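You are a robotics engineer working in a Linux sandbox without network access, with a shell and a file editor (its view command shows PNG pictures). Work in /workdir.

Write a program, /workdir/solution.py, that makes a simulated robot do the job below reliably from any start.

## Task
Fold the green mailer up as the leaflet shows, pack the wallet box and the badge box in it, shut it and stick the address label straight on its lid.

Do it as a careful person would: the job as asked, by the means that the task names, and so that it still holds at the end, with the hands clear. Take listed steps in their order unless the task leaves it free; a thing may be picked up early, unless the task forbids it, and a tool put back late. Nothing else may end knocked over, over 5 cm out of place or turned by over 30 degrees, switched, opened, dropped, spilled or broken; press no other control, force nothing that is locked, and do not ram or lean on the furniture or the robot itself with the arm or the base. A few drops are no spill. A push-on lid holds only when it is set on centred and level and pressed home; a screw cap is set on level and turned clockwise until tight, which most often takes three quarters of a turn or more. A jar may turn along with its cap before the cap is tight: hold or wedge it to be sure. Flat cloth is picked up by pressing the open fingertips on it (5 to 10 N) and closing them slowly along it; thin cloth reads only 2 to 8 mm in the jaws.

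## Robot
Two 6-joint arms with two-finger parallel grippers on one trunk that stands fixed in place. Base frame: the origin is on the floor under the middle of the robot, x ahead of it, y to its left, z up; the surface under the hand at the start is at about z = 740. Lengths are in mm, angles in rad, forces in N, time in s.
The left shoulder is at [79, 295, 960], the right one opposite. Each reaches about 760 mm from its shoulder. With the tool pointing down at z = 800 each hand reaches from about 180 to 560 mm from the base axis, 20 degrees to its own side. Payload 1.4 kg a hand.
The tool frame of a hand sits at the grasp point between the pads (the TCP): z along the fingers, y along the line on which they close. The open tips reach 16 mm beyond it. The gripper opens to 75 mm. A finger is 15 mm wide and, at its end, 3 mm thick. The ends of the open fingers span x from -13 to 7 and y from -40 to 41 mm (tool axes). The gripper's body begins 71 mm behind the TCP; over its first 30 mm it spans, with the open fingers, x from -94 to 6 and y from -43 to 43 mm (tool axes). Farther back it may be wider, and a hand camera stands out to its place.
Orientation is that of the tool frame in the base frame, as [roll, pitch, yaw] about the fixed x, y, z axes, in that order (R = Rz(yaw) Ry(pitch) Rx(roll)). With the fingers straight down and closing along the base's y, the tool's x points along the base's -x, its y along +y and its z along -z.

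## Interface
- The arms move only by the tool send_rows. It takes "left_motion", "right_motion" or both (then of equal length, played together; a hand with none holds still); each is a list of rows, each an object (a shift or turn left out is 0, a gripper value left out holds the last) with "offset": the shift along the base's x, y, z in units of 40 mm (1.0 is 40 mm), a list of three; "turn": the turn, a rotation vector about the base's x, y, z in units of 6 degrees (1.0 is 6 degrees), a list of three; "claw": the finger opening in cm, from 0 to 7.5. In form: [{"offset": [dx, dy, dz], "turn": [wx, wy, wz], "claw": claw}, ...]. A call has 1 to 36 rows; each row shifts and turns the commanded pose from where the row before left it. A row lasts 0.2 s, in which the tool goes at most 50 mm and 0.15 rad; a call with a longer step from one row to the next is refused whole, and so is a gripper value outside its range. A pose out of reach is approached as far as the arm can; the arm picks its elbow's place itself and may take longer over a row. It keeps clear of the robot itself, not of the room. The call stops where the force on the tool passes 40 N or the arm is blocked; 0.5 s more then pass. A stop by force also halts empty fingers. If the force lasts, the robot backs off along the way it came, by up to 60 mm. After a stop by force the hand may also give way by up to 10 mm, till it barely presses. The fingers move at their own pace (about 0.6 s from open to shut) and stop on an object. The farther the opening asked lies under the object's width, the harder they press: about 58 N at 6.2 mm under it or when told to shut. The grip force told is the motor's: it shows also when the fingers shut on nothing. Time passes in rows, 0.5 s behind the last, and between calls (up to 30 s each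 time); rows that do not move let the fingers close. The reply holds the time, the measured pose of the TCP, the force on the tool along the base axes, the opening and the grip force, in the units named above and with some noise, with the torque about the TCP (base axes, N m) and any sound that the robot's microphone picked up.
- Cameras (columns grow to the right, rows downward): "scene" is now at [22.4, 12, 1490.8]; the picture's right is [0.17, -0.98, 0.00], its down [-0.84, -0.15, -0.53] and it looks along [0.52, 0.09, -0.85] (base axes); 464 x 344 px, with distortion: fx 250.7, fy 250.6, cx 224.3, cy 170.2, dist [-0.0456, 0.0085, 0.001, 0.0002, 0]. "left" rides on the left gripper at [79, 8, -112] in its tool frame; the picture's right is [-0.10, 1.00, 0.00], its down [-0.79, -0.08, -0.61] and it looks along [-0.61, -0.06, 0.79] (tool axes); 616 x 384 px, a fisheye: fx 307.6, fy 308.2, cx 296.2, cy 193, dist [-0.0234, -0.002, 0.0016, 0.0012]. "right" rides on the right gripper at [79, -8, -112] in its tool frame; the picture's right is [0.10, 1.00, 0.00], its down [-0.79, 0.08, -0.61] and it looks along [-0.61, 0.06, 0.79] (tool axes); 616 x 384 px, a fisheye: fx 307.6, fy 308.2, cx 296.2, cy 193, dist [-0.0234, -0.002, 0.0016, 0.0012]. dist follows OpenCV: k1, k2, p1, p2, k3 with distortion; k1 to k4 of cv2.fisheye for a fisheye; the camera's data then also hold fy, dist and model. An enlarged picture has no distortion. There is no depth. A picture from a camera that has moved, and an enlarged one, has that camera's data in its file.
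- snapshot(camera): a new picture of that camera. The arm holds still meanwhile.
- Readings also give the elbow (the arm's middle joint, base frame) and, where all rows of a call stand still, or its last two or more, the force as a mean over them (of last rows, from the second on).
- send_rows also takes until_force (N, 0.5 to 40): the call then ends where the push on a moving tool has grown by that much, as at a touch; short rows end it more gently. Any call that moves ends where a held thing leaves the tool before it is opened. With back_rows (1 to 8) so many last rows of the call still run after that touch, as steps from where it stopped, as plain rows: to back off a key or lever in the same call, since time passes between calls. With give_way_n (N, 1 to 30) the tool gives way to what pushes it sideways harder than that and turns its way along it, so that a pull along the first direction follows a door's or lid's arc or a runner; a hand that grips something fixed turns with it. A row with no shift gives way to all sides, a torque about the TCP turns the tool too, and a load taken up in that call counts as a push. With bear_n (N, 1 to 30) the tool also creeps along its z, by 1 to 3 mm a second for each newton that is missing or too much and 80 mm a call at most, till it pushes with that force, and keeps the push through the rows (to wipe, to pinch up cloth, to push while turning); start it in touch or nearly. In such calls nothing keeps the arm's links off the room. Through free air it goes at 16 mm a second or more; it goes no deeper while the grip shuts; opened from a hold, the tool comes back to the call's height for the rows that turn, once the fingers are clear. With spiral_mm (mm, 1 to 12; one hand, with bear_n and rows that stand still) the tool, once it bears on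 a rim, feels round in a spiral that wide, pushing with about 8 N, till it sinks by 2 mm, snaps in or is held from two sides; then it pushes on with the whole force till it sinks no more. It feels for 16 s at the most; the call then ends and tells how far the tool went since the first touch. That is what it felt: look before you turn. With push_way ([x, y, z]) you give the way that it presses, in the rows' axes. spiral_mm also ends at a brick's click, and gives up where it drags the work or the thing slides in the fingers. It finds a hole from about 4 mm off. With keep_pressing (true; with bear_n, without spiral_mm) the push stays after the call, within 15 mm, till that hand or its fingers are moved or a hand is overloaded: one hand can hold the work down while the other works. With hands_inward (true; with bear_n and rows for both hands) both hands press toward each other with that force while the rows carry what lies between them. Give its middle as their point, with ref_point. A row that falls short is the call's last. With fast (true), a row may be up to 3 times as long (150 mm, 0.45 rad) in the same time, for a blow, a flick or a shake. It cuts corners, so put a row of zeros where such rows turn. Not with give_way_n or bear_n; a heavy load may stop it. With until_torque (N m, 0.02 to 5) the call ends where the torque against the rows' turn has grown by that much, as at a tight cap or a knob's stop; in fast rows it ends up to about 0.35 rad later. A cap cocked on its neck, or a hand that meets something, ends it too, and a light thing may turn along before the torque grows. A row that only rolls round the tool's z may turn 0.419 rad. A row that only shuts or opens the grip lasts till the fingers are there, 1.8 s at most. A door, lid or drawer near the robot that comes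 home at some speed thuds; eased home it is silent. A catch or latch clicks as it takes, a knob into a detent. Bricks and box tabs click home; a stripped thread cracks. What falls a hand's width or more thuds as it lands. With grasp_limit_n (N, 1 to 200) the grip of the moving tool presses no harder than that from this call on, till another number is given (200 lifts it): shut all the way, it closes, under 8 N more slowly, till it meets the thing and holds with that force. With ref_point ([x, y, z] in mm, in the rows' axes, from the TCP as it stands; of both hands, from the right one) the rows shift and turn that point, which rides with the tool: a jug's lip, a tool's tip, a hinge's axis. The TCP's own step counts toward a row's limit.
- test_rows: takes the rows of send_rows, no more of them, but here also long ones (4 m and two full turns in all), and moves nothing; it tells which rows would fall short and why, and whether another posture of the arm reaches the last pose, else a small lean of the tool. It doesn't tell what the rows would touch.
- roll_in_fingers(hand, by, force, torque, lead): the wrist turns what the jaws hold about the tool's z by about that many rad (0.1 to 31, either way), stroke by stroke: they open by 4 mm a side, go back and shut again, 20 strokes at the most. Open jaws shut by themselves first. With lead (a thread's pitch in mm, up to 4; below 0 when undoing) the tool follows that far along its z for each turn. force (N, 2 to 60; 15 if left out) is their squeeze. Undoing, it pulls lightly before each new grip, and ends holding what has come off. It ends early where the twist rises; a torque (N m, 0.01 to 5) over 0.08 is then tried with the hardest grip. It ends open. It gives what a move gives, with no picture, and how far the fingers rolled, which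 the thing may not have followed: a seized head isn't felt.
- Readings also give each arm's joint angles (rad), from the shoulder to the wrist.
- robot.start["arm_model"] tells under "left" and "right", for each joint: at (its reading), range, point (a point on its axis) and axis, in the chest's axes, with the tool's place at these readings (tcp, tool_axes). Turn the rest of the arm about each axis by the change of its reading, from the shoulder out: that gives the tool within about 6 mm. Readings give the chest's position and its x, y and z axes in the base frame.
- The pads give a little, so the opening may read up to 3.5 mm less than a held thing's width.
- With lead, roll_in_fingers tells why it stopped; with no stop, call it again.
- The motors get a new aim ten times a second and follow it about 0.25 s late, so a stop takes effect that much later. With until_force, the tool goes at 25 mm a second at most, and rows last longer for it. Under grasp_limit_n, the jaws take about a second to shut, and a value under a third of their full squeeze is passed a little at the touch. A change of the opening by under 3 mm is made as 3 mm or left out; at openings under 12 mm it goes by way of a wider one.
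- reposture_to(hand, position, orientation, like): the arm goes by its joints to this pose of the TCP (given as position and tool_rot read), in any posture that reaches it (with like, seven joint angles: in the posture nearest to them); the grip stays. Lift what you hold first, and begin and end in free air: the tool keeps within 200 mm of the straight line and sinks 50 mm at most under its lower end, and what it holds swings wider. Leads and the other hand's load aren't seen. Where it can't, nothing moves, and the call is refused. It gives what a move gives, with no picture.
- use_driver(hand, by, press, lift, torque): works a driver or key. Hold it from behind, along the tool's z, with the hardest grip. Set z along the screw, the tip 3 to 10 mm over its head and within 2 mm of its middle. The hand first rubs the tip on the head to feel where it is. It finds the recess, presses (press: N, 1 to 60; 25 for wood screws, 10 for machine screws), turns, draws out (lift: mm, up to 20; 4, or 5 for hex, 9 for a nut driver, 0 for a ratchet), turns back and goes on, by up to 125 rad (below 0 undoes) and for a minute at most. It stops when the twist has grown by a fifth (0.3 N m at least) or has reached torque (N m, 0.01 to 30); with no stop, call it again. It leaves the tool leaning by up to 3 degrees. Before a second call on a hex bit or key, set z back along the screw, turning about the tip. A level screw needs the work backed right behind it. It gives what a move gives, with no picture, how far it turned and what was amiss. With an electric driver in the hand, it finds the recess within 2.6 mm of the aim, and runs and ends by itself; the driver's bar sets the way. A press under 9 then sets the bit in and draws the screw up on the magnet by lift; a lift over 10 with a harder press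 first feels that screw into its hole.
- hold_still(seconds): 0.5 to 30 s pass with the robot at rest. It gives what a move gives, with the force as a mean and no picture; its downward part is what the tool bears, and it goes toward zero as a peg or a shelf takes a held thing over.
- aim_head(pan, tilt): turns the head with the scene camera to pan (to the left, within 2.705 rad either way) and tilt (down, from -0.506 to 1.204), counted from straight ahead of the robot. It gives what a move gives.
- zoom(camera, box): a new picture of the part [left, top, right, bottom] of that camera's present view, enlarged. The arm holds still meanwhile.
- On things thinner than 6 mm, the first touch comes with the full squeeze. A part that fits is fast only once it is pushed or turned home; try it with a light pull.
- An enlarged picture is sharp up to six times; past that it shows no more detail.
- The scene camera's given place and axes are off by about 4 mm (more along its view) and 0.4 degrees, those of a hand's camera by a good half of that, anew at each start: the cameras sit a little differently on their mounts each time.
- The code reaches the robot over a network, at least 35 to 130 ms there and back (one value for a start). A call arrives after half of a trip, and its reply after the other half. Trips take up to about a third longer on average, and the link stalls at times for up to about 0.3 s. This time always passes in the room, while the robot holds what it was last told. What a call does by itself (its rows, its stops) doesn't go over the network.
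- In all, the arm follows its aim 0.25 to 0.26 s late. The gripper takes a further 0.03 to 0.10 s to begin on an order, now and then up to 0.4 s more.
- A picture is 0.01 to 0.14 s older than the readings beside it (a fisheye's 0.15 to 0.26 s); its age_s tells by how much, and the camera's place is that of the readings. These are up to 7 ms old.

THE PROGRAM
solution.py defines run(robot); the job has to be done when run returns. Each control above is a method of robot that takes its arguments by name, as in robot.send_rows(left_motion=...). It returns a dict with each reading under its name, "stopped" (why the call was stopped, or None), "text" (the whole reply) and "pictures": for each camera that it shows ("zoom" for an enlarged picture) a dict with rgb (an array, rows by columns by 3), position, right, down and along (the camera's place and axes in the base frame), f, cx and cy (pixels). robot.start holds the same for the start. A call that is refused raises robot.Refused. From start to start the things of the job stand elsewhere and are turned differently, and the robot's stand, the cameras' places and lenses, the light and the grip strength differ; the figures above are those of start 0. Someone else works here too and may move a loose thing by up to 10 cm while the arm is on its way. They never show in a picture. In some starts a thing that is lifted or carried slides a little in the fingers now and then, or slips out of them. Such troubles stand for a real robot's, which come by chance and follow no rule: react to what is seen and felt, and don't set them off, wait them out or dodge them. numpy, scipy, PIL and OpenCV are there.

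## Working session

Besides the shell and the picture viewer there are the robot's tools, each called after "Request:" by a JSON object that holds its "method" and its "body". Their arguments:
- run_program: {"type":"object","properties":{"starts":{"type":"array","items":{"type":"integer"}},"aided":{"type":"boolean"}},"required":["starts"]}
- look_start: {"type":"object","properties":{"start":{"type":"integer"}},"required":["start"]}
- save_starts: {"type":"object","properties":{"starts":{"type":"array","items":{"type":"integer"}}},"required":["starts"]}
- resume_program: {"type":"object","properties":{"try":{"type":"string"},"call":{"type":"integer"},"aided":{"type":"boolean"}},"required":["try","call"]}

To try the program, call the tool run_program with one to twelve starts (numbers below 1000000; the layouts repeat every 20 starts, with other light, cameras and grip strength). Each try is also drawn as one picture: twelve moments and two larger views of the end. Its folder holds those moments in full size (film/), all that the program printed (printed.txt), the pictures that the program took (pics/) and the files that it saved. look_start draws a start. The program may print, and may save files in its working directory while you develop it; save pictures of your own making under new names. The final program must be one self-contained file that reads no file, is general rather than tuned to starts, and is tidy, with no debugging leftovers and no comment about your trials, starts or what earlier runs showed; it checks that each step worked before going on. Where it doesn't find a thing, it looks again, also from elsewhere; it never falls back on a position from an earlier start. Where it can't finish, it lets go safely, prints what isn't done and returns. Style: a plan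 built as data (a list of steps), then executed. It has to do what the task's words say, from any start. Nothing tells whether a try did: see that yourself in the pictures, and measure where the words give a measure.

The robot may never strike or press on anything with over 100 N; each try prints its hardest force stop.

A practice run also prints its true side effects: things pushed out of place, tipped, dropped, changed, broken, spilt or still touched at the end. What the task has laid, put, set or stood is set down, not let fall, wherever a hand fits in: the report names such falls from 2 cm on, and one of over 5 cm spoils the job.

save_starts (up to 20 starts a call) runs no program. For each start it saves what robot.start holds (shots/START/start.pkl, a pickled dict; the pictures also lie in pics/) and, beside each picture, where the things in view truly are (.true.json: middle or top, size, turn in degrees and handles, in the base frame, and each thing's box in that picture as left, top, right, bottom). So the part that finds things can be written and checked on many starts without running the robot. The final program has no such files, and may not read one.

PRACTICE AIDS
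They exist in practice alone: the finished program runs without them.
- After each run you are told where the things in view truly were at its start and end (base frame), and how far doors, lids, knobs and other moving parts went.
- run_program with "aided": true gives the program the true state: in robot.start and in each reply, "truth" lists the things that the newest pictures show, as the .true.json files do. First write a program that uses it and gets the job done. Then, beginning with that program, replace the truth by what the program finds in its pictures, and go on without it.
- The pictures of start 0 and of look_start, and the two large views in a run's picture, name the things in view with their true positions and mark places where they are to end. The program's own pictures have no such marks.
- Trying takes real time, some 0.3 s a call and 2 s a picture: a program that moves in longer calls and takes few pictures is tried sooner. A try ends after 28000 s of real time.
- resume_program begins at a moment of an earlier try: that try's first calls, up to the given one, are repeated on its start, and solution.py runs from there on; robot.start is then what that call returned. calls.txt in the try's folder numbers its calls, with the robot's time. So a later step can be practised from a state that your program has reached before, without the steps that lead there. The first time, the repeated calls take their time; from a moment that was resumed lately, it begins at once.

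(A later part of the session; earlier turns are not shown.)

```bash
cd /workdir; ls; ls dev; wc -l dev/*.py; cat dev/e40.py; cat dev/x_dev.py
```

```text
__pycache__
dev
dev_bak_ctx13
dev_bak_ctx15
dev_bak_ctx16
dev_bak_ctx17
dev_bak_ctx18
dev_bak_ctx20
pics
runs
shots
solution.py
start0
tools
a_core.py
a_core_v1.py
b_blank.py
c_model.py
c_sight.py
c_things.py
cal_dev.py
d_hands.py
d_look.py
dbg.py
e1.py
e10.py
e11.py
e12.py
e13.py
e14.py
e15.py
e16.py
e17.py
e18.py
e19.py
e2.py
e20.py
e21.py
e22.py
e23.py
e24.py
e25.py
e26.py
e27.py
e28.py
e29.py
e3.py
e30.py
e31.py
e32.py
e33.py
e34.py
e35.py
e36.py
e37.py
e38.py
e4.py
e40.py
e41.py
e42.py
e43.py
e44.py
e5.py
e6.py
e7.py
e8.py
e9.py
e_fold.py
e_move.py
f_pack.py
g_label.py
h_plan.py
kin0.py
lib0.py
old_bear.py
old_clamp.py
variant.txt
x_dev.py
x_help.py
   498 dev/a_core.py
   378 dev/a_core_v1.py
   155 dev/b_blank.py
   201 dev/c_model.py
   150 dev/c_sight.py
    88 dev/c_things.py
    42 dev/cal_dev.py
   215 dev/d_hands.py
   244 dev/d_look.py
    50 dev/dbg.py
    24 dev/e1.py
    33 dev/e10.py
    37 dev/e11.py
    14 dev/e12.py
    40 dev/e13.py
    29 dev/e14.py
     7 dev/e15.py
     8 dev/e16.py
    25 dev/e17.py
     9 dev/e18.py
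    20 dev/e19.py
    34 dev/e2.py
    13 dev/e20.py
    17 dev/e21.py
     8 dev/e22.py
     3 dev/e23.py
    25 dev/e24.py
    12 dev/e25.py
    11 dev/e26.py
    25 dev/e27.py
    19 dev/e28.py
    11 dev/e29.py
    27 dev/e3.py
     5 dev/e30.py
    10 dev/e31.py
     7 dev/e32.py
     5 dev/e33.py
    15 dev/e34.py
    16 dev/e35.py
    19 dev/e36.py
    22 dev/e37.py
    23 dev/e38.py
    51 dev/e4.py
     1 dev/e40.py
    42 dev/e41.py
    51 dev/e42.py
    38 dev/e43.py
    50 dev/e44.py
    30 dev/e5.py
    36 dev/e6.py
    34 dev/e7.py
    25 dev/e8.py
    24 dev/e9.py
   378 dev/e_fold.py
   149 dev/e_move.py
   267 dev/f_pack.py
   138 dev/g_label.py
   139 dev/h_plan.py
    29 dev/kin0.py
    55 dev/lib0.py
    66 dev/old_bear.py
    13 dev/old_clamp.py
   128 dev/x_dev.py
    27 dev/x_help.py
  4365 total
def run(robot): go(robot)

FINE=[False]
_move=Rig.move
def _logged(rig,paths,step=30.0,slips=0,**o):
    o['slips']=slips
    fr=sys._getframe(1); tag=fr.f_code.co_name
    n=len(next(iter(paths.values())))
    groups=[{s:p[i:i+1] for s,p in paths.items()} for i in range(n)] if FINE[0] and tag not in('travel','press','let_go') else [paths]
    for g in groups:
        try: _move(rig,g,step,**o)
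        finally:
            for s in g:
                if tag not in('travel','let_go','press') or np.linalg.norm(rig.arms[s].miss())>9: brief(rig,s,tag)
Rig.move=_logged
_last=['']
def brief(rig,side,tag):
    a=rig.arms[side]; F=inv(HANDS[0].mailer.place) if HANDS else np.eye(4); R=F[:3,:3]; I=lambda v:','.join(str(int(round(x))) for x in v)
    now=set(re.sub(r'\.\d','',rig.robot.angles()).replace(', ',',').replace('] ',']').split()); d=' '.join(sorted(now-set(_last[0]))); _last[0]=now
    log(rig.robot.calls,tag[:5],side[0],I(carry(F,a.tip())),'m'+I(R@a.miss()),'f'+I(R@a.push()),f'w{a.width:.0f}',d)
import re
HANDS=[]
_need=Hands.need
def need(h,score,what):
    if type(h) is Hands: log('  need',what,round(float(score),2))
    _need(h,score,what)
Hands.need=need
TN={n:n for n in PANELS}|{'flap':'tuck flap','left wing':'left lid wing','right wing':'right lid wing'}
short=lambda n:''.join(w[0] for w in n.split()).upper()
PICS=[]
_best=Fit.best
def best(f,shifts):
    r=_best(f,shifts); PICS.append((f.view,r[0],r[1])); return r
Fit.best=best
def seen(h,tag,c0,m=None):
    R=h.rig.robot; t=R.truth
    tr={n:t[TN[n]]['now'] for n in PANELS if 'now' in t.get(TN[n],{}) and t[TN[n]]['call']>c0}
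    m=t.get('green mailer',{})
    old=getattr(h,'_ang',{}); h._ang=dict(h.mailer.angles)
    log(tag,' '.join(f"{short(n)}={a:.0f}"+(f"({tr[n]:.0f})" if n in tr and abs(tr[n]-a)>3 else '' if n in tr else '?') for n,a in h.mailer.angles.items() if abs(a-old.get(n,0))>3 or abs(tr.get(n,a)-a)>10),h.mailer.place[:2,3].round(),round(yaw_of(h.mailer.place)),m.get('centre'),m.get('yaw'),'fit',','.join(f'{p[1]*1000:.0f}' for p in PICS))
    if PICS:
        v=PICS[-1][0]; v.mailer=(h.mailer.place,h.mailer.angles); keep(v,f'{R.calls:03d}{tag}')
    PICS.clear()
def wrap_look(f,tag):
    def g(h,*a):
        c0=h.rig.robot.calls
        try: f(h,*a)
        finally: seen(h,tag,c0)
    return g
look=wrap_look(look,'SEEN'); look_at_lid=wrap_look(look_at_lid,'LID')
def off(h,name,place,per=180):
    t=h.rig.robot.truth.get(name)
    log('AT',name,place[:2,3].round(),round(yaw_of(place)),t and (place[:2,3]-t['centre'][:2]).round(),t and round(wrap(yaw_of(place)-t['yaw'],per),1),t and t['tilt'])
_fb=find_box
def find_box(h,n): _fb(h,n); off(h,n,h.things[n].frame)
_fl=find_label
def find_label(h): _fl(h); off(h,'address label',h.label,360)
_co=come_over
def come_over(h,n,tool,claw):
    if type(h) is not Hands: return _co(h,n,tool,claw)
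    c=h.rig.robot.calls; _l=h.rig.look
    def lk(cam): v=_l(cam); keep(v,f'{c:03d}over'); return v
    h.rig.look=lk
    try: d=_co(h,n,tool,claw)
    finally: del h.rig.look
    log('  over',gap(h.things[n].frame,d@h.things[n].frame)*[1,1,1,57,57,57]); return d
_match=match
def match(view,votes,corners,guess):
    r=_match(view,votes,corners,guess); fr=sys._getframe(1)
    if fr.f_code.co_name=='aim_label':
        L=fr.f_locals; R=L['rig'].robot; t=R.truth.get('address label'); M=R.truth.get('green mailer'); keep(view,f'{R.calls:03d}aim')
        log('  AIM',R.calls,L['view'].camera,'fit',round(L['misfit'],3),'share',round(r[1],2),'seen',carry(inv(L['mailer'].place),r[0][:3,3]),round(wrap(yaw_of(r[0])-yaw_of(L['mailer'].place),180),1),
            'true',*((carry(inv(flat(*M['centre'][:2],M['yaw'])),t['centre']),round(wrap(t['yaw']-M['yaw'],180),1),t['tilt'],R.calls-t['call'],'M',M['centre'],M['yaw'],L['mailer'].place[:2,3],round(yaw_of(L['mailer'].place),1)) if t and M else ()))
    return r
_drag=drag
def drag(h,goal):
    if type(h) is Hands: log('  DRAG to',goal[:2,3].round(),round(yaw_of(goal)))
    _drag(h,goal)
_attempt=attempt
STOP=[None]; PLAN=[]
def attempt(h,step):
    R=h.rig.robot
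    if STOP[0] and STOP[0] in step.what: raise Trouble('STOP')
    if h.mailer is not None: HANDS[:]=[h]; h.left_groups=len(PLAN); save(f'{R.calls:03d}',rig=h.rig,hands=h)
    log('==',R.calls,step.what,f"t{R.last.get('clock',0):.0f} cpu{time.process_time():.0f}")
    ok=_attempt(h,step)
    if step.what.startswith('find'): log('edges',h.near,h.left,'leaflet',h.things['leaflet'].frame[:2,3],round(yaw_of(h.things['leaflet'].frame))); keep(h.rig.scene,'scene')
    if 'pack' in step.what or 'label' in step.what:
        n='address label' if 'label' in step.what else step.act[1]; t=R.truth.get(n); M=R.truth.get('green mailer')
        if t and M: log('  IN',n,carry(inv(flat(*M['centre'][:2],M['yaw'])),t['centre']),wrap(t['yaw']-M['yaw'],180),t['tilt'],t['foot_top_z'])
    return ok
def print(*a): log('PRINT',*a); sys.stdout.write(' '.join(map(str,a))[:150]+'\n')
def go(robot,path=None,stop=None,fine=False):
    STOP[0]=stop; FINE[0]=fine; PLAN[:]=make_plan()
    h=resume(robot,path) if path else Hands(Rig(Spy(robot)))
    if path: del PLAN[:-h.left_groups]
    try: execute(h,PLAN); print('DONE')
    except (Trouble,robot.Refused) as t: h.clear(); print('STOPPED',t)
    except Exception as e: log(traceback.format_exc()); print('CRASH',repr(e))
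    h.left_groups=len(PLAN); save(f'{h.rig.robot.calls:03d}x',rig=h.rig,hands=h)
    if PLAN: away(h)
def store(h,name): save(name,rig=h.rig,hands=h)
def resume(robot,path):
    d=restore(robot,path); rig=d['rig']
    for s,a in rig.arms.items():
        if not hasattr(a,'wanted'):
            j=a.chain(np.zeros(6))[1]; a.shoulder=np.r_[j[0,:2],j[1,2]]; a.wanted=np.zeros(3); a.claw=a.width
    for s,a in rig.arms.items(): a.shunned=getattr(a,'shunned',[]); a.adrift=getattr(a,'adrift',False); a.posture=list(robot.start[s+'_joint angles'])
    if not hasattr(rig,'head_error'):
        P=inv(rig.scene_error)@rig.scene.pose; rig.scene.told=P; rig.scene.camera='scene'; rig.head_error=inv(P)@rig.scene.pose; rig.pan=0
    h=d.get('hands') or Hands(rig,Mailer(d['blank'])); HANDS[:]=[h]
    h.latched=getattr(h,'latched',set(n for s in SIDES if h.mailer.angles[s+' outer wall']>80 for n in (*closed_side(s),'front wall','back wall'))); h.mailer=h.mailer.folded(dict.fromkeys(h.latched,89)); h.room=AMPLE; h.pinch=getattr(h,'pinch',None); h.floor=getattr(h,'floor',CARD); h.near=getattr(h,'near',290); h.left=getattr(h,'left',594)
    h.things={n:Solid(s.name,s.frame,s.outline,s.low,s.high) for n,s in h.things.items()}; h.mailer=Mailer(h.mailer.place,h.mailer.angles)
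    return h
def true_things(h):
    t=h.rig.robot.truth
    for n in ('wallet box','badge box','label feeder'):
        if n in t: x=t[n]; h.things[n]=block(n,flat(*x['centre'][:2],x['yaw']),x['size'])
def shot(h,name,side=None,pts=None):
    m=h.mailer; pts=carry(m.place,[(-110,-70,0),(-110,70,90),(110,70,0),(110,-70,90)] if pts is None else pts)
    keep(h.rig.zoom(h.rig.scene,pts),name+'_s'); log('  shot',name,h.rig.robot.angles())
    if side: keep(h.rig.look(side),name+'_h')
def variant():
    import fcntl
    with open('/workdir/dev/variant.txt','r+') as f:
        fcntl.flock(f,fcntl.LOCK_EX); w=f.read().split(); f.seek(0); f.truncate(); f.write(' '.join(w[1:] or w))
    log('VARIANT',w[0]); return w[0]
def away(h):
    h.rig.robot.aim_head(pan=2.5,tilt=-0.4)
```

```bash
cd /workdir; cat dev/f_pack.py
```

```text
# ---------------------------------------------------------------- packing

def box_routes(start, stops, goal, tilt=0):
    """Poses of a box on its way through some stops to a goal, where it is tilted, for each way round that it can turn."""
    places = np.array([start[:3, 3], *stops, goal[:3, 3]])
    lengths = np.linalg.norm(np.diff(places, axis=0), axis=1)
    places = np.vstack([places[:1]] + [np.linspace(a, b, int(length / 45) + 2)[1:]
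                                       for a, b, length in zip(places, places[1:], lengths)])
    gone = np.r_[0, np.linalg.norm(np.diff(places[:, :2], axis=0), axis=1).cumsum()]
    shares = np.minimum(gone / max(gone[-1] - 150, gone[-1] / 2, 1), 1)
    least = wrap(yaw_of(goal) - yaw_of(start), 180)
    return [pose(places, turn(goal[:3, 0], shares * tilt) @ turn(UP, yaw_of(start) + shares * by))
            for by in (least, least - 180 * np.sign(least))]


def plan_carry(hands, name, routes):
    """The ease of the best grasp and route for a box, and the tool's poses along it."""
    width = GOODS[name][1]
    rots = np.concatenate([turn((0, 1, 0), face * np.arange(-30, 51, 10)) @ pointing(face=(face, 0, 0)) for face in (1, -1)])
    grasps = hand_on(rots, (0, 0, 5) + 6 * rots[:, :, 2] * (1, 1, 0))
    options = []
    for route in routes:
        paths = route @ grasps[:, None]
        scores = hands.rate("left", np.concatenate([raised(paths[:, :1], 30), paths], 1),
                            [75, 75] + [width + 4] * (len(route) - 1), touched=(name, "front wall", "back wall", "lid"))
        merits = np.minimum(scores, 0.8) - 0.2 * rots[:, 2, 2] - 0.01 * len(options)
        options.append((merits.max(), scores[merits.argmax()], paths[merits.argmax()]))
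    return max(options, key=lambda option: option[0])[1:]


def carry_box(hands, name, path):
    """Take a box across its width, carry it low and set it down. If it meets something, put it back."""
    rig, arm, width = hands.rig, hands.arms["left"], GOODS[name][1]

    def check_grip():
        if abs(arm.width - width) > 5:
            raise Trouble(f"the {name} isn't between the fingers")

    grasp = come_over(hands, name, raised(path[0], 30), 75) @ path[0]
    rig.move({"left": [raised(grasp, 22)]}, step=8)
    rig.settle("left", 3, 2)
    rig.move({"left": [grasp, Mark(grasp, 0, rows=7)]}, step=10, grasp_limit_n=16)
    try:
        check_grip()
        rig.move({"left": list(path[1:-2])}, step=16)
        rig.settle("left", 2, 2)
        check_grip()
        rig.move({"left": [path[-2], Mark(path[-1], force=-1.5 * UP)]}, step=8)
    except Trouble:
        if abs(arm.width - width) < 5:
            gone = np.linalg.norm(path[:, :3, 3] - arm.tool()[:3, 3], axis=1).argmin()
            rig.move({"left": [*path[:gone][::-1], path[0], Mark(path[0], 75, rows=5), raised(path[0], 30)]}, step=12)
        raise
    rig.move({"left": [Mark(path[-1], width + 8, rows=4), raised(path[-1], 20), path[-3]]}, step=8)


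def pack(hands, name):
    """Lay a box in the middle of the mailer, on top of what is there."""
    m, start = hands.mailer, hands.things[name].frame
    stops = [start[:3, 3] + 28 * UP] + [m.at("base", *p) for p in ((-215, -20, 32), (-160, -20, 76), (0, -8, 76), (0, 5, 48))]
    score, path = plan_carry(hands, name, box_routes(start, stops, m.place @ pose((0, 13, hands.floor + 7)), 13))
    hands.need(score, f"pack the {name}")
    carry_box(hands, name, path)


# ---------------------------------------------------------------- shutting

def pinch_lid(hands, side, shapes, other):
    """Hold the upright lid by reaching over its flat wing."""
    way = WAY[side]
    fingers = turn(UP, way * np.arange(-10, 61, 10)) @ (-way, 0, 0)
    grasps = np.concatenate([hand((way * 59, y, CARD / 2), fingers, face * np.cross(fingers, UP))
                             for face in (1, -1) for y in (145, 160, 172)])
    paths = np.stack([shapes[0].frames["lid"] @ grasps @ pose((0, 0, -d)) for d in (95, 45, 0, 0)], 1)
    scores = hands.rate(side, paths, [36, 36, 36, 3], shapes[:1] * 3 + [shapes[-4]], ("lid", f"{side} wing"), other)
    hands.need(scores.max(), "hold the lid")
    outside, _, grasp, _ = paths[scores.argmax()]
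    hands.travel(side, outside, 36)
    hands.rig.move({side: [grasp, Mark(grasp, 0, rows=5), Mark(grasp, force=-6 * UP, rows=4)]}, step=12, grasp_limit_n=50)
    return [Mark(grasp, rows=3), Mark(grasp, 36, rows=4), outside]


# The front fingertip's way round the crease of a wing or the flap: outward and forward of the crease, the opening,
# the fold's angle and the push for each 100 mm of crease.
# The flap is folded less far, as it is its spring against the front wall that keeps the lid shut.
TAB_IN = [(38, 10, 10, 20, 2.6), (35, 20, 14, 37, 3), (27, 29, 28, 55, 2.8), (14, 35, 42, 73, 2.2), (0, 36, 46, 93, 2)]
WING_HOME = [(-20, 33, 43, 123, 1.8), (-38, 31, 39, 140, 1.5), (-38, 18, 21, 158, 0), (-38, 65, 72, 100, 0), (30, 65, 72, 92, 0)]
FLAP_HOME = [(-14, 35, 45, 113, 1.8), (-16, 34, 42, 116, 1), (-16, 65, 72, 90, 0), (45, 65, 72, 70, 0)]


def fold_tab(hands, side, tab):
    """Funnel a wing or the flap between the jaws, one finger behind the lid, and squeeze it toward the lid."""
    m, rig, holder = hands.mailer.folded({"lid": min(hands.mailer.angles["lid"], 6)}), hands.rig, OTHER[side]
    _, _, at, out = PANELS[tab]
    along, length = np.cross(out, UP), 1.5 if tab == "flap" else 0.9
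    start = min(m.angles[tab], 35) if tab == "flap" else m.angles[tab]
    first = [(*(turn(UP, start) @ (r, -off, 0))[:2], 10, start, 0) for r, off in ((60, 30), (38, 14))]
    moments = np.array(first + [moment for moment in TAB_IN if moment[3] > start + 8]
                       + (FLAP_HOME if tab == "flap" else WING_HOME))
    shapes, widths = [m.folded({tab: angle}) for angle in moments[:, 3]], moments[:, 2]
    # A wing is pushed near the lid's own crease, and a little farther than its own way, as the lid gives.
    shift = (WAY[side] * 15, 0, 0) if tab == "flap" else (0, -8, 0) + np.outer(4 * (moments[:, 3] < 80), UP)
    places = carry(m.frames["lid"], at + shift + moments[:, :2] @ (out, UP))
    fingers = turn(UP, np.arange(-45, 46, 7.5)) @ -out
    rots = m.frames["lid"][:3, :3] @ np.concatenate([turn(along, slant) @ pointing(fingers, face * np.cross(fingers, UP))
                                                     for slant in (0, -12, 12) for face in (1, -1)])
    forward = rots[:, None, :, 1] * np.sign(rots[:, None, :, 1] @ m.way(UP, "lid"))[..., None]
    paths = holding(rots[:, None], TIP, places - forward * widths[:, None] / 2)
    scores = hands.rate(side, paths, widths, shapes, (tab, "lid"))
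    best = (np.minimum(scores, 1.1) - np.linspace(0, 0.15, len(scores))).argmax()
    hands.need(scores[best], f"fold the {tab}")
    filled = filling(hands.arms[side], paths[best], 45)
    hands.draw_back(side)
    if tab == "flap":
        leave = pinch_lid(hands, holder, shapes, filled)
    else:
        hold, room = hands.find_hold(holder, [(0, 2), (-20, 2), (20, 2)], shapes, filled)
        hands.need(room, "hold the mailer down")
        hands.press(holder, hold, 11)
        leave = [Mark(hold.tool, rows=2), raised(hold.tool, 25)]
    marks = [Mark(tool, width, shape.way(UP, tab) * push * length, gradual=True)
             for tool, width, shape, push in zip(paths[best], widths, shapes, moments[:, 4])]
    hands.travel(side, marks[0].tool, widths[0])
    rig.follow({side: marks[1:-3]}, most=7 if tab == "flap" else 4, slips=2, grasp_limit_n=15)
    if abs(hands.arms[side].miss() @ m.way(UP, "lid")) > 18:
        raise Trouble(f"the fingertip has slid off the {tab}")
    rig.move({side: [marks[-3]._replace(rows=4)]}, slips=2)
    rig.wait(12)
    rig.move({side: [marks[-2]._replace(rows=5), marks[-1]]}, step=10, slips=2)
    hands.mailer = shapes[-1]
    hands.draw_back(side)
    rig.move({holder: leave}, step=15)


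def side_holds(mailer, side, outward=80):
    """Poses in which the open fingertips stand on the top of a side wall, clear of the lid's way."""
    way = WAY[side]
    return np.array([holding(mailer.place[:3, :3] @ turn((0, 1, 0), way * lean) @ pointing(face=(-way, 0, 0)),
                             (7, 0, 16), mailer.at("base", way * outward, 0, WALL + 5 * np.tan(np.radians(lean))))
                     for lean in (15, 22, 30)])


# The jaws astride the lid's front edge: the angles of lid and flap, the hand's tilt, the opening, and the two pushes.
LID_OVER = [(15, 75, 0, 75, 1.5, 0), (30, 75, 0, 75, 2, 0), (45, 75, 0, 75, 2.3, 0), (60, 75, -5, 75, 2.5, 0),
            (70, 75, -5, 75, 3, 0), (79, 70, -5, 75, 3, 0), (62, 75, -5, 75, 0, 0), (44, 75, -5, 75, 0, 0)]
LID_IN = [(45, 117, 11, 27, 1.5, 2.4), (52, 117, 17, 27, 2.4, 2.4), (58, 117, 23, 27, 2.6, 2.4),
          (63, 117, 28, 27, 2.6, 2.4), (69, 117, 32, 27, 2.6, 2.4),
          (74, 100, 14, 50, 2.6, 0), (80, 92, 5, 75, 3, 0), (87, 90, 3, 75, 3, 0)]


def plan_lid(hands, side, moments, y):
    m, way, holder = hands.mailer, WAY[side], OTHER[side]
    moments = np.array([(min(m.angles["lid"], 52), m.angles["flap"], *moments[0][2:4], 0, 0)] * 3 + moments)
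    shapes, widths = [m.folded({"lid": lid, "flap": flap}) for lid, flap in moments[:, :2]], moments[:, 3]
    offs, lifts = np.r_[8, 8, 2, np.zeros(len(moments) - 3)], np.r_[50, np.zeros(len(moments) - 1)]
    paths = []
    for x in (0, 20):
        places = np.array([shape.at("lid", way * x, y, -off) + lift * UP for shape, off, lift in zip(shapes, offs, lifts)])
        for lean in range(0, 51, 10):
            for face in (1, -1):
                rots = m.place[:3, :3] @ turn((1, 0, 0), moments[:, 2]) @ turn((0, 1, 0), way * lean) @ pointing(face=(face, 0, 0))
                back = rots[:, :, 1] * np.sign(rots[:, :, 1] @ m.way((0, 1, 0)))[:, None]
                paths.append(holding(rots, TIP, places - back * widths[:, None] / 2 - 5.5 * np.sin(np.radians(lean)) * rots[:, :, 2]))
    paths, holds, options = np.array(paths), side_holds(m, holder), []
    rooms = hands.rate(holder, np.stack([raised(holds, 25), holds, holds, holds], 1), 50, [m, *shapes[2::len(shapes) // 3][:3]],
                       (*closed_side(holder), f"{holder} wing", "lid"))
    for index, (hold, room) in enumerate(zip(holds, rooms)):
        scores = hands.rate(side, paths, widths, shapes, ("lid", "flap"), filling(hands.arms[holder], hold, 50))
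        best = (np.minimum(scores, 1) - np.linspace(0, 0.1, len(scores))).argmax()
        options.append((min(scores[best], room, 0.9), -index, paths[best]))
    score, index, path = max(options, key=lambda option: option[:2])
    marks = [Mark(tool, width, on_lid * shape.way(UP, "lid") + on_flap * shape.way(UP, "flap"), gradual=True)
             for tool, shape, (_, _, _, width, on_lid, on_flap) in zip(path, shapes, moments)]
    return score, side, -index, marks


def astride_lid(hands, moments, y):
    """Hold the mailer by a side wall and set the other hand astride the lid's edge, the back fingertip at y on the lid.

    Gives that hand and its marks."""
    score, side, index, marks = max((plan_lid(hands, side, moments, y) for side in SIDES), key=lambda option: option[0])
    hands.need(score, "lower the lid")
    holder = OTHER[side]
    hands.draw_back(side)
    for outward in (78, 74, 71):
        hands.press(holder, Mark(side_holds(hands.mailer, holder, outward)[index], 50), 15)
        if hands.arms[holder].miss()[2] < 6:
            break
        hands.let_go(holder, 45)
    hands.travel(side, *marks[0][:2])
    hands.rig.settle(side, 2.5, 2)
    hands.rig.move({side: marks[1:3]}, step=10)
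    return side, marks[3:]


def bend_lid(hands):
    """Bend the lid down with its flap outside the front wall, so that it comes to rest with the flap just above that."""
    m = hands.mailer
    side, marks = astride_lid(hands, [moment for moment in LID_OVER if moment[0] > min(m.angles["lid"] + 5, 43)], 180)
    hands.rig.move({side: marks[:-2]}, step=8)
    jammed = hands.arms[side].miss()[2] < -12
    hands.rig.wait(0.5 if jammed else 10)
    hands.rig.move({side: [*marks[-2:], raised(marks[-1].tool, 50)]}, step=10)
    if jammed:
        hands.mailer = m.folded({wing: m.angles[wing] - 4 for wing in ("left wing", "right wing")})
        raise Trouble("a wing stands on its side wall")
    hands.mailer = m.folded({"lid": 48, "left wing": 90, "right wing": 90})


def on_lid(hands, side, mark, closing=0):
    """The jaws close at their own pace, or stop on the wings: the hand keeps the back fingertip on the lid."""
    back = mark.tool[:3, 1] * np.sign(mark.tool[:3, 1] @ hands.mailer.way((0, 1, 0)))
    behind = min(mark.claw + closing - hands.arms[side].width, 0) / 2
    return mark._replace(tool=pose(back * behind) @ mark.tool, gradual=False)


def squeeze_flap(hands, side, marks):
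    for mark in marks:
        hands.rig.move({side: [on_lid(hands, side, mark, 4)._replace(rows=4)]}, slips=2, grasp_limit_n=14)


def refold_flap(hands):
    """Fold a flap again that has opened under the lowered lid, by squeezing its free edge toward the lid."""
    m = hands.mailer
    first = (min(m.angles["lid"], 52), m.angles["flap"], 14, 75, 0, 0)
    side, marks = astride_lid(hands, [*np.linspace(first, (40, 118, 32, 44, 0, 0), 5)], 187)
    squeeze_flap(hands, side, marks)
    hands.rig.wait(10)
    hands.rig.move({side: [marks[0]._replace(rows=6), raised(marks[0].tool, 50)]}, step=10, slips=2)
    hands.mailer = m.folded({"lid": 44, "flap": 72})


def tuck_lid(hands):
    """Lower the lid with one fingertip while the other holds the flap in, so that it passes inside the front wall.

    The jaws begin so narrow that the front fingertip comes down on the flap's face: past its edge it would jam."""
    m, rig = hands.mailer, hands.rig
    lid, flap = np.clip(m.angles["lid"], 42, 52), min(m.angles["flap"], 75)
    first = (lid + 2, flap, lid + flap / 2 - 88, 53, 0.5, 0)
    side, marks = astride_lid(hands, [*np.linspace(first, LID_IN[0], 5), *LID_IN], 179)
    squeeze_flap(hands, side, marks[:6])
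    rig.follow({side: (on_lid(hands, side, mark) for mark in marks[6:-3])}, every_way=True, slips=2)
    if hands.arms[side].miss()[2] < -9:
        raise Trouble("the lid doesn't come down")
    rig.move({side: [*marks[-3:], marks[-1]._replace(force=-14 * UP, rows=6)]}, step=6, slips=2)
    rig.wait(10)
    hands.mailer = m.folded({"lid": 80, "flap": 95})


def press_lid(hands):
    """Press the lid home near its front edge, which wedges its flap behind the front wall."""
    m = hands.mailer
    shut = m.folded({"lid": 90, "flap": 90})
    rots = ROTATIONS[ROTATIONS[:, 2, 2] < -0.8]
    paths = np.stack([hand_on(rots, place) for place in (m.at("lid", 0, 185, 0) + 20 * UP, shut.at("lid", 0, 185, 0))], 1)
    merits = {side: np.minimum(hands.rate(side, paths, 0, [m, shut], ("lid", "flap")), 1) - 2 * rots[:, 2, 2] for side in SIDES}
    side = max(SIDES, key=lambda side: merits[side].max())
    above, down = paths[merits[side].argmax()]
    hands.need(merits[side].max() + 2 * down[2, 2], "press the lid home")
    force = min(22, strongest(hands.arms[side], down))
    hands.travel(side, above)
    hands.rig.move({side: [Mark(down, force=-2 * UP, rows=4), Mark(down, force=-force * UP, rows=4)]}, step=8)
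    hands.rig.wait(10)
    hands.rig.move({side: [Mark(down, rows=10), Mark(raised(down, 10), rows=10), raised(down, 40)]}, step=8)
    hands.mailer, hands.floor = shut, WALL
```

```bash
cd /workdir; sed -n 150,498p dev/a_core.py
```

```text
        self.reading = pose(reply[self.side + "_position"], rot)
        self.q = self.solve(self.reading)[0]
        self.command = self.reading if self.command is None else self.command
        self.wound = self.solve(self.command)[0] - self.q
        self.slack = np.tanh(self.wound / (0.6 * self.lag.mean(0)))
        self.width = reply[self.side + "_width"]
        self.posture = list(reply[self.side + "_joint angles"])
        self.felt = np.array(reply[self.side + "_contact_force"])

    def chain(self, q):
        """The tool's pose, and a point and the direction of each joint's axis."""
        rot, shift = np.eye(3), np.zeros(3)
        points, axes = np.empty((6, 3)), np.empty((6, 3))
        for i in range(6):
            points[i], axes[i] = rot @ self.points[i] + shift, rot @ self.axes[i]
            rot = rot @ spin(self.axes[i], q[i] - self.zero[i])
            shift = points[i] - rot @ self.points[i]
        return pose(shift, rot) @ self.home, points, axes

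    def solve(self, target):
        """Joint angles for tool poses, and how far (rad) they stay from their ends."""
        x, z = target[..., :3, 0], target[..., :3, 2]
        wrist = carry(target, self.WRIST) - self.shoulder
        heading = np.arctan2(wrist[..., 1], wrist[..., 0])
        out = np.stack([np.cos(heading), np.sin(heading), 0 * heading], -1)
        pitch = np.arctan2((z * out).sum(-1), z[..., 2]) % (2 * np.pi)
        swing = np.arccos(np.clip(self.sign * (z * np.cross(out, UP)).sum(-1), -1, 1))
        under = np.cos(pitch)[..., None] * out - np.sin(pitch)[..., None] * UP
        roll = np.arctan2(self.sign * (x * np.cross(under, z)).sum(-1), (x * under).sum(-1))
        offset, upper, fore, last = self.LINKS
        r = np.hypot(wrist[..., 0], wrist[..., 1]) - offset - last * np.sin(pitch)
        h = wrist[..., 2] - last * np.cos(pitch)
        bend = np.arccos(np.clip((r * r + h * h - upper**2 - fore**2) / (2 * upper * fore), -1, 1))
        lean = np.arctan2(r, h) - np.arctan2(fore * np.sin(bend), upper + fore * np.cos(bend))
        q = np.stack([-self.sign * heading, lean, bend + self.CRANK, pitch - lean - bend - self.CRANK, swing, roll], -1)
        return q, np.minimum(np.minimum(q - self.limits[:, 0], self.limits[:, 1] - q).min(-1), 1.21 - np.abs(bend - 1.51))

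    def forward(self, q):
        """Tool poses for joint angles, and the places of shoulder, elbow, knuckle, wrist and wrist motor."""
        out = np.stack([np.cos(q[..., 0]), -self.sign * np.sin(q[..., 0]), 0 * q[..., 0]], -1)

        def link(pitch):
            return np.sin(pitch)[..., None] * out + np.cos(pitch)[..., None] * UP

        pitch, swing, roll = q[..., 1:4].sum(-1), q[..., 4:5], self.sign * q[..., 5:6]
        under = link(pitch + np.pi / 2)
        steps = [out, link(q[..., 1]), link(q[..., 1] + q[..., 2] - self.CRANK), link(pitch), under]
        joints = self.shoulder + np.cumsum(np.stack(steps, -2) * np.r_[self.LINKS, -55][:, None], -2)
        z = np.sin(swing) * link(pitch) + self.sign * np.cos(swing) * np.cross(out, UP)
        rot = pointing(z, np.cos(roll) * under + np.sin(roll) * np.cross(under, z))
        return holding(rot, self.WRIST, joints[..., 3, :]), joints

    def weight(self, q):
        """Rough gravity torque on each joint (N m)."""
        tool, points, axes = self.chain(q)
        masses = np.array([1.3, 1.0, 0.45, 0.4, 0.7])[:, None]
        middles = np.vstack([(points[1:4] + points[2:5]) / 2, points[5], carry(tool, (-35, 0, -95))])
        levers = [((middles[max(j - 1, 0):] - points[j]) * masses[max(j - 1, 0):]).sum(0) for j in range(6)]
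        return (axes * np.cross(levers, (0, 0, -0.00981))).sum(1)

    def true_joints(self, q, slack, errors):
        return q + errors[:6] + self.DROOP * np.tanh(self.weight(q) / 0.1) - errors[18] * self.PLAY * slack

    def foot(self, errors):
        """The motion from where the arm is said to be mounted to where it is."""
        return nudged(pose(self.points[0]), errors[6:12]) @ pose(-self.points[0])

    def true_tool(self, q, slack, errors):
        return self.foot(errors) @ self.chain(self.true_joints(q, slack, errors))[0]

    def tool(self):
        """Where the tool truly is."""
        return self.true_tool(self.q, self.slack, self.errors)

    def tip(self):
        return carry(self.tool(), TIP)

    def lens(self, errors=None):
        """The camera's pose in the tool frame."""
        return nudged(self.mount, (self.errors if errors is None else errors)[12:18])

    def miss(self):
        """From where the fingertips are to where they are wanted."""
        return carry(self.aim, TIP) - self.tip()

    def push(self):
        """The force that the fingertips exert, from how far the joints are wound up."""
        wound = self.wound - np.clip(self.wound, -self.lag[0], self.lag[1]) * 0.9
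        tool, points, axes = self.chain(self.q)
        levers = np.cross(axes, carry(tool, TIP) - points)
        return np.linalg.lstsq(levers / self.STIFFNESS[:, None], wound, rcond=None)[0]

    def order(self, target, force):
        """The command that takes the tool to a true pose, allowing for friction, play and a wanted push."""
        q = self.solve(inv(self.foot(self.errors)) @ target)[0]
        self.way = np.clip(self.way + (q - self.aim_q) / np.radians(0.15), -1, 1)
        self.aim, self.aim_q, self.wanted = target, q, force
        wind = self.way * np.where(self.way > 0, self.lag[1], self.lag[0]) + self.load
        tool, points, axes = self.chain(q)
        wind += np.cross(axes, carry(tool, TIP) - points) @ force / self.STIFFNESS
        motors = 2 * q - self.true_joints(q, np.tanh(wind / (0.6 * self.lag.mean(0))), self.errors) + wind
        return self.chain(np.clip(motors, self.limits[:, 0] + 0.02, self.limits[:, 1] - 0.02))[0]

    def row(self, command, claw):
        """The row that leads toward a command."""
        step = gap(self.command, command)
        step /= max(1, np.linalg.norm(step[:3]) / 49, np.linalg.norm(step[3:]) / 0.148)
        self.command = nudged(self.command, step)
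        self.trail.append(self.command)
        row = {"offset": (step[:3] / 40).tolist(), "turn": (np.degrees(step[3:]) / 6).tolist()}
        return row if claw is None else row | {"claw": claw / 10}

    def fall_short(self, row, lack):
        """A call has ended in a row, short of its end by so many mm and degrees."""
        back = gap(self.trail[row], self.trail[row - 1])
        sizes = np.array([np.linalg.norm(back[:3]), np.degrees(np.linalg.norm(back[3:]))])
        self.command = nudged(self.trail[row], back * min(1, sizes @ lack / (sizes @ sizes + 1e-9)))
        self.adrift = True

    def learn_friction(self):
        """After a move through free air: note how far each joint trails."""
        trail = self.wound - self.load
        for j in np.flatnonzero(np.abs(self.way) == 1):
            k = int(self.way[j] > 0)
            self.lag[k, j] += 0.3 * (np.clip(trail[j] * self.way[j], 0, 0.03) - self.lag[k, j])

    def restart(self):
        """Plan on from where the tool is."""
        self.aim_q = self.true_joints(self.q, self.slack, self.errors)
        self.aim = self.tool()
        self.load, self.wanted, self.claw = np.zeros(6), np.zeros(3), self.width


# ---------------------------------------------------------------- pictures

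class View:
    """A picture with its camera."""

    def __init__(self, picture):
        self.rgb = np.asarray(picture["rgb"])
        axes = np.column_stack([picture["right"], picture["down"], picture["along"]])
        self.pose = pose(picture["position"], Rotation.from_matrix(axes).as_matrix())
        self.focal = np.array([picture["f"], picture.get("fy", picture["f"])], float)
        self.centre = np.array([picture["cx"], picture["cy"]], float)
        self.model, self.dist = picture.get("model"), picture.get("dist")
        self.hidden = np.zeros(self.rgb.shape[:2], np.uint8)

    def project(self, points, camera=None):
        q = carry(inv(self.pose if camera is None else camera), points)
        d = self.dist
        if self.model == "fisheye":
            r = np.hypot(q[..., 0], q[..., 1]) + 1e-9
            t = np.minimum(np.arctan2(r, q[..., 2]), 1.6)
            xy = q[..., :2] * (t * (1 + d[0] * t**2 + d[1] * t**4 + d[2] * t**6 + d[3] * t**8) / r)[..., None]
        else:
            xy = q[..., :2] / np.maximum(q[..., 2:], 1.0)
            if self.model == "radial":
                x, y = xy[..., 0], xy[..., 1]
                r2 = x * x + y * y
                k = 1 + d[0] * r2 + d[1] * r2**2 + d[4] * r2**3
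                xy = np.stack([x * k + 2 * d[2] * x * y + d[3] * (r2 + 2 * x * x),
                               y * k + d[2] * (r2 + 2 * y * y) + 2 * d[3] * x * y], -1)
        return xy * self.focal + self.centre

    def colours(self, blur=0.7):
        """The picture as floats, with what the hands hide blanked out."""
        image = cv2.GaussianBlur(self.rgb.astype(np.float32), (0, 0), blur)
        image[self.hidden > 0] = np.nan
        return image

    def from_above(self, frame, xs, ys, z=0.0):
        """The picture laid out on a plane of a frame; rows follow ys and columns xs."""
        x, y = np.meshgrid(xs, ys)
        return sample(self.colours(), self.project(carry(frame, np.stack([x, y, 0 * x + z], -1))))


def sample(image, at):
    at = np.clip(at, -9, 9999).astype(np.float32)
    return cv2.remap(image, at[..., 0], at[..., 1], cv2.INTER_LINEAR,
                     borderMode=cv2.BORDER_CONSTANT, borderValue=(np.nan,) * 4)


def greenness(image):
    return (image[..., 1] - image[..., 0]) / (image.sum(-1) + 30)


# ---------------------------------------------------------------- both arms

class Mark(NamedTuple):
    """A tool pose to go to, with the opening and the push wanted there and the least rows to take."""
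    tool: np.ndarray
    claw: float = None
    force: tuple = (0, 0, 0)
    rows: int = 1
    gradual: bool = False


class Rig:
    """Moves the arms along true poses and takes pictures."""

    def __init__(self, robot):
        self.robot = robot
        self.arms = {side: Arm(robot.start, side) for side in SIDES}
        self.heard = ""
        self.head_error, self.pan = np.eye(4), None

    def note(self, reply):
        for arm in self.arms.values():
            if arm.side + "_position" in reply:
                arm.read(reply)
        self.heard += "".join(line for line in reply["text"].lower().splitlines() if "click" in line)
        return reply

    def orders_for(self, paths, step):
        """For each row of some paths: each arm's command and opening with what it aims at, and the mark headed for."""
        orders, heading_for = {side: [] for side in paths}, []
        for index, marks in enumerate(zip(*paths.values())):
            legs = [(self.arms[side], mark) for side, mark in zip(paths, marks)]
            shifts = [gap(arm.aim @ pose(TIP), mark.tool @ pose(TIP)) for arm, mark in legs]
            count = max(max(np.linalg.norm(d[:3]) / step, np.linalg.norm(d[3:]) / min(0.11, step / 150), mark.rows)
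                        for d, (_, mark) in zip(shifts, legs))
            shares = np.linspace(0, 1, int(np.ceil(count)) + 1)[1:]
            heading_for += [index] * len(shares)
            for d, (arm, mark) in zip(shifts, legs):
                tip, force, claw = arm.aim @ pose(TIP), arm.wanted, arm.claw
                for share in shares:
                    command = arm.order(nudged(tip, d * share) @ pose(-TIP), force + (mark.force - force) * share)
                    if mark.claw is not None:
                        arm.claw = claw + (mark.claw - claw) * (share if mark.gradual else 1)
                    orders[arm.side].append((command, None if mark.claw is None else arm.claw,
                                             arm.aim, arm.aim_q, arm.wanted))
        return orders, heading_for

    def move(self, paths, step=30.0, slips=0, **options):
        """Take each named hand through its marks, at most step mm a row; the hands reach their marks together.

        A call ends where something slides out of the jaws; so many slips are part of the move, which then goes on.
        It also goes on after rows that fall short by little."""
        paths = {side: [mark if isinstance(mark, Mark) else Mark(mark) for mark in path]
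                 for side, path in paths.items()}
        for side, path in paths.items():
            if self.arms[side].solve(np.array([mark.tool for mark in path]))[1].min() < -0.25:
                raise Trouble(f"the {side} hand can't reach that far")
        (orders, heading_for), sent = self.orders_for(paths, step), 0
        while sent < len(heading_for):
            motions = {}
            for arm in (self.arms[side] for side in paths):
                arm.trail = [arm.command]
                motions[arm.side + "_motion"] = [arm.row(*order[:2]) for order in orders[arm.side][sent:sent + 36]]
            reply = self.note(self.robot.send_rows(**motions, **options))
            if reply["stopped"]:
                holds = {side: Mark(arm.aim, force=arm.wanted, rows=4) for side, arm in self.arms.items()}
                for arm in self.arms.values():
                    arm.command, arm.adrift = arm.reading, True
                    arm.read(reply)
                    arm.restart()
                slip = re.search(r"row (\d+).*left the tool", reply["stopped"])
                if not (slip and slips):
                    self.give_up(paths, reply["stopped"])
                rest = {side: path[heading_for[sent + int(slip[1]) - 1]:] for side, path in paths.items()}
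                waiting = {side: [hold] * len(next(iter(rest.values()))) for side, hold in holds.items()}
                return self.move(waiting | rest, step, slips - 1, **options)
            short = re.search(r"(left|right) hand out of reach.*?row (\d+).*short by ([\d.]+) mm and ([\d.]+) rad",
                              reply["text"])
            sent += int(short[2]) if short else 36
            if short:
                lack = np.array([float(short[3]), np.degrees(float(short[4]))])
                for side in paths:
                    self.arms[side].fall_short(int(short[2]), lack * (side == short[1]))
                    self.arms[side].read(reply)
                if lack @ (1, 2) > 22 + 2 * np.linalg.norm(self.arms[short[1]].wanted):
                    for arm in (self.arms[side] for side in paths):
                        arm.aim, arm.aim_q, arm.wanted = orders[arm.side][sent - 1][2:]
                    self.give_up(paths, "cut short, with the " + short[0])

    def give_up(self, sides, why):
        """End a move that can't go on, and mark the postures so that another try takes others."""
        for side in sides:
            self.arms[side].shunned.append(self.arms[side].q)
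        raise Trouble("a move was " + why)

    def follow(self, paths, step=9.0, every_way=False, most=4, **options):
        """Push through marks against a load, up to most N harder or softer than they say as a hand trails or leads."""
        more = {side: np.zeros(3) for side in paths}
        for marks in zip(*paths.values()):
            ways = [np.asarray(mark.force) / (np.linalg.norm(mark.force) + 1e-9) for mark in marks]
            heeded = [np.eye(3) if every_way else np.outer(way, way) for way in ways]
            for _ in range(most):
                self.move({side: [mark._replace(force=mark.force + heed @ more[side])]
                           for side, mark, heed in zip(paths, marks, heeded)}, step, **options)
                trails = [heed @ self.arms[side].miss() for side, heed in zip(paths, heeded)]
                for side, heed, trail in zip(paths, heeded, trails):
                    more[side] = heed @ more[side] + 0.13 * trail
                    more[side] /= max(1, np.linalg.norm(more[side]) / most)
                if max(np.linalg.norm(trail) if every_way else trail @ way for trail, way in zip(trails, ways)) < 4:
                    break

    def anchor(self, side):
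        """In free air: a stop leaves the commanded pose unknown, so name one."""
        arm = self.arms[side]
        try:
            reply = self.robot.reposture_to(
                hand=side, position=arm.reading[:3, 3].tolist(), like=arm.posture,
                orientation=Rotation.from_matrix(arm.reading[:3, :3]).as_euler("xyz").tolist())
        except self.robot.Refused:
            return
        arm.command, arm.adrift = arm.reading, False
        self.note(reply)
        arm.restart()

    def wait(self, seconds):
        self.note(self.robot.hold_still(seconds=seconds))

    def settle(self, side, within=1.2, tries=3):
        """In free air: bring the fingertips closer to their aim."""
        arm = self.arms[side]
        for _ in range(tries):
            if np.linalg.norm(arm.miss()) < within:
                break
            short = arm.aim_q - arm.true_joints(arm.q, arm.slack, arm.errors)
            turn_back = (np.abs(short) > np.radians(0.12)) & (short * arm.way <= 0)
            arm.way[turn_back] = np.sign(short[turn_back]) * 0.8
            arm.load = np.where(turn_back, 0, arm.load + short * (short * arm.way > 0))
            self.move({side: [arm.aim]})

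    def aim_head(self, pan):
        if pan != self.pan:
            self.note(self.robot.aim_head(pan=pan, tilt=1.05))
            self.pan = pan

    def look(self, camera):
        view = View(self.note(self.robot.snapshot(camera=camera))["pictures"][camera])
        view.camera, view.told = camera, view.pose
        if camera == "scene":
            view.pose, self.scene = view.pose @ self.head_error, view
        else:
            view.pose = self.arms[camera].tool() @ self.arms[camera].lens()
        return view

    def zoom(self, view, points, margin=6):
        """An enlarged picture of the part of a view that holds the points."""
        at, size = view.project(points), np.array(view.rgb.shape[1::-1], float)
        low, high = at.min(0) - margin, at.max(0) + margin
        half = size * np.clip(((high - low) / size).max(), 1 / 6, 1) / 2
        middle = np.clip((low + high) / 2, half, size - half)
        reply = self.robot.zoom(camera=view.camera, box=np.r_[middle - half, middle + half].tolist())
        close = View(reply["pictures"]["zoom"])
        close.pose = view.pose @ inv(view.told) @ close.pose
        return close
```

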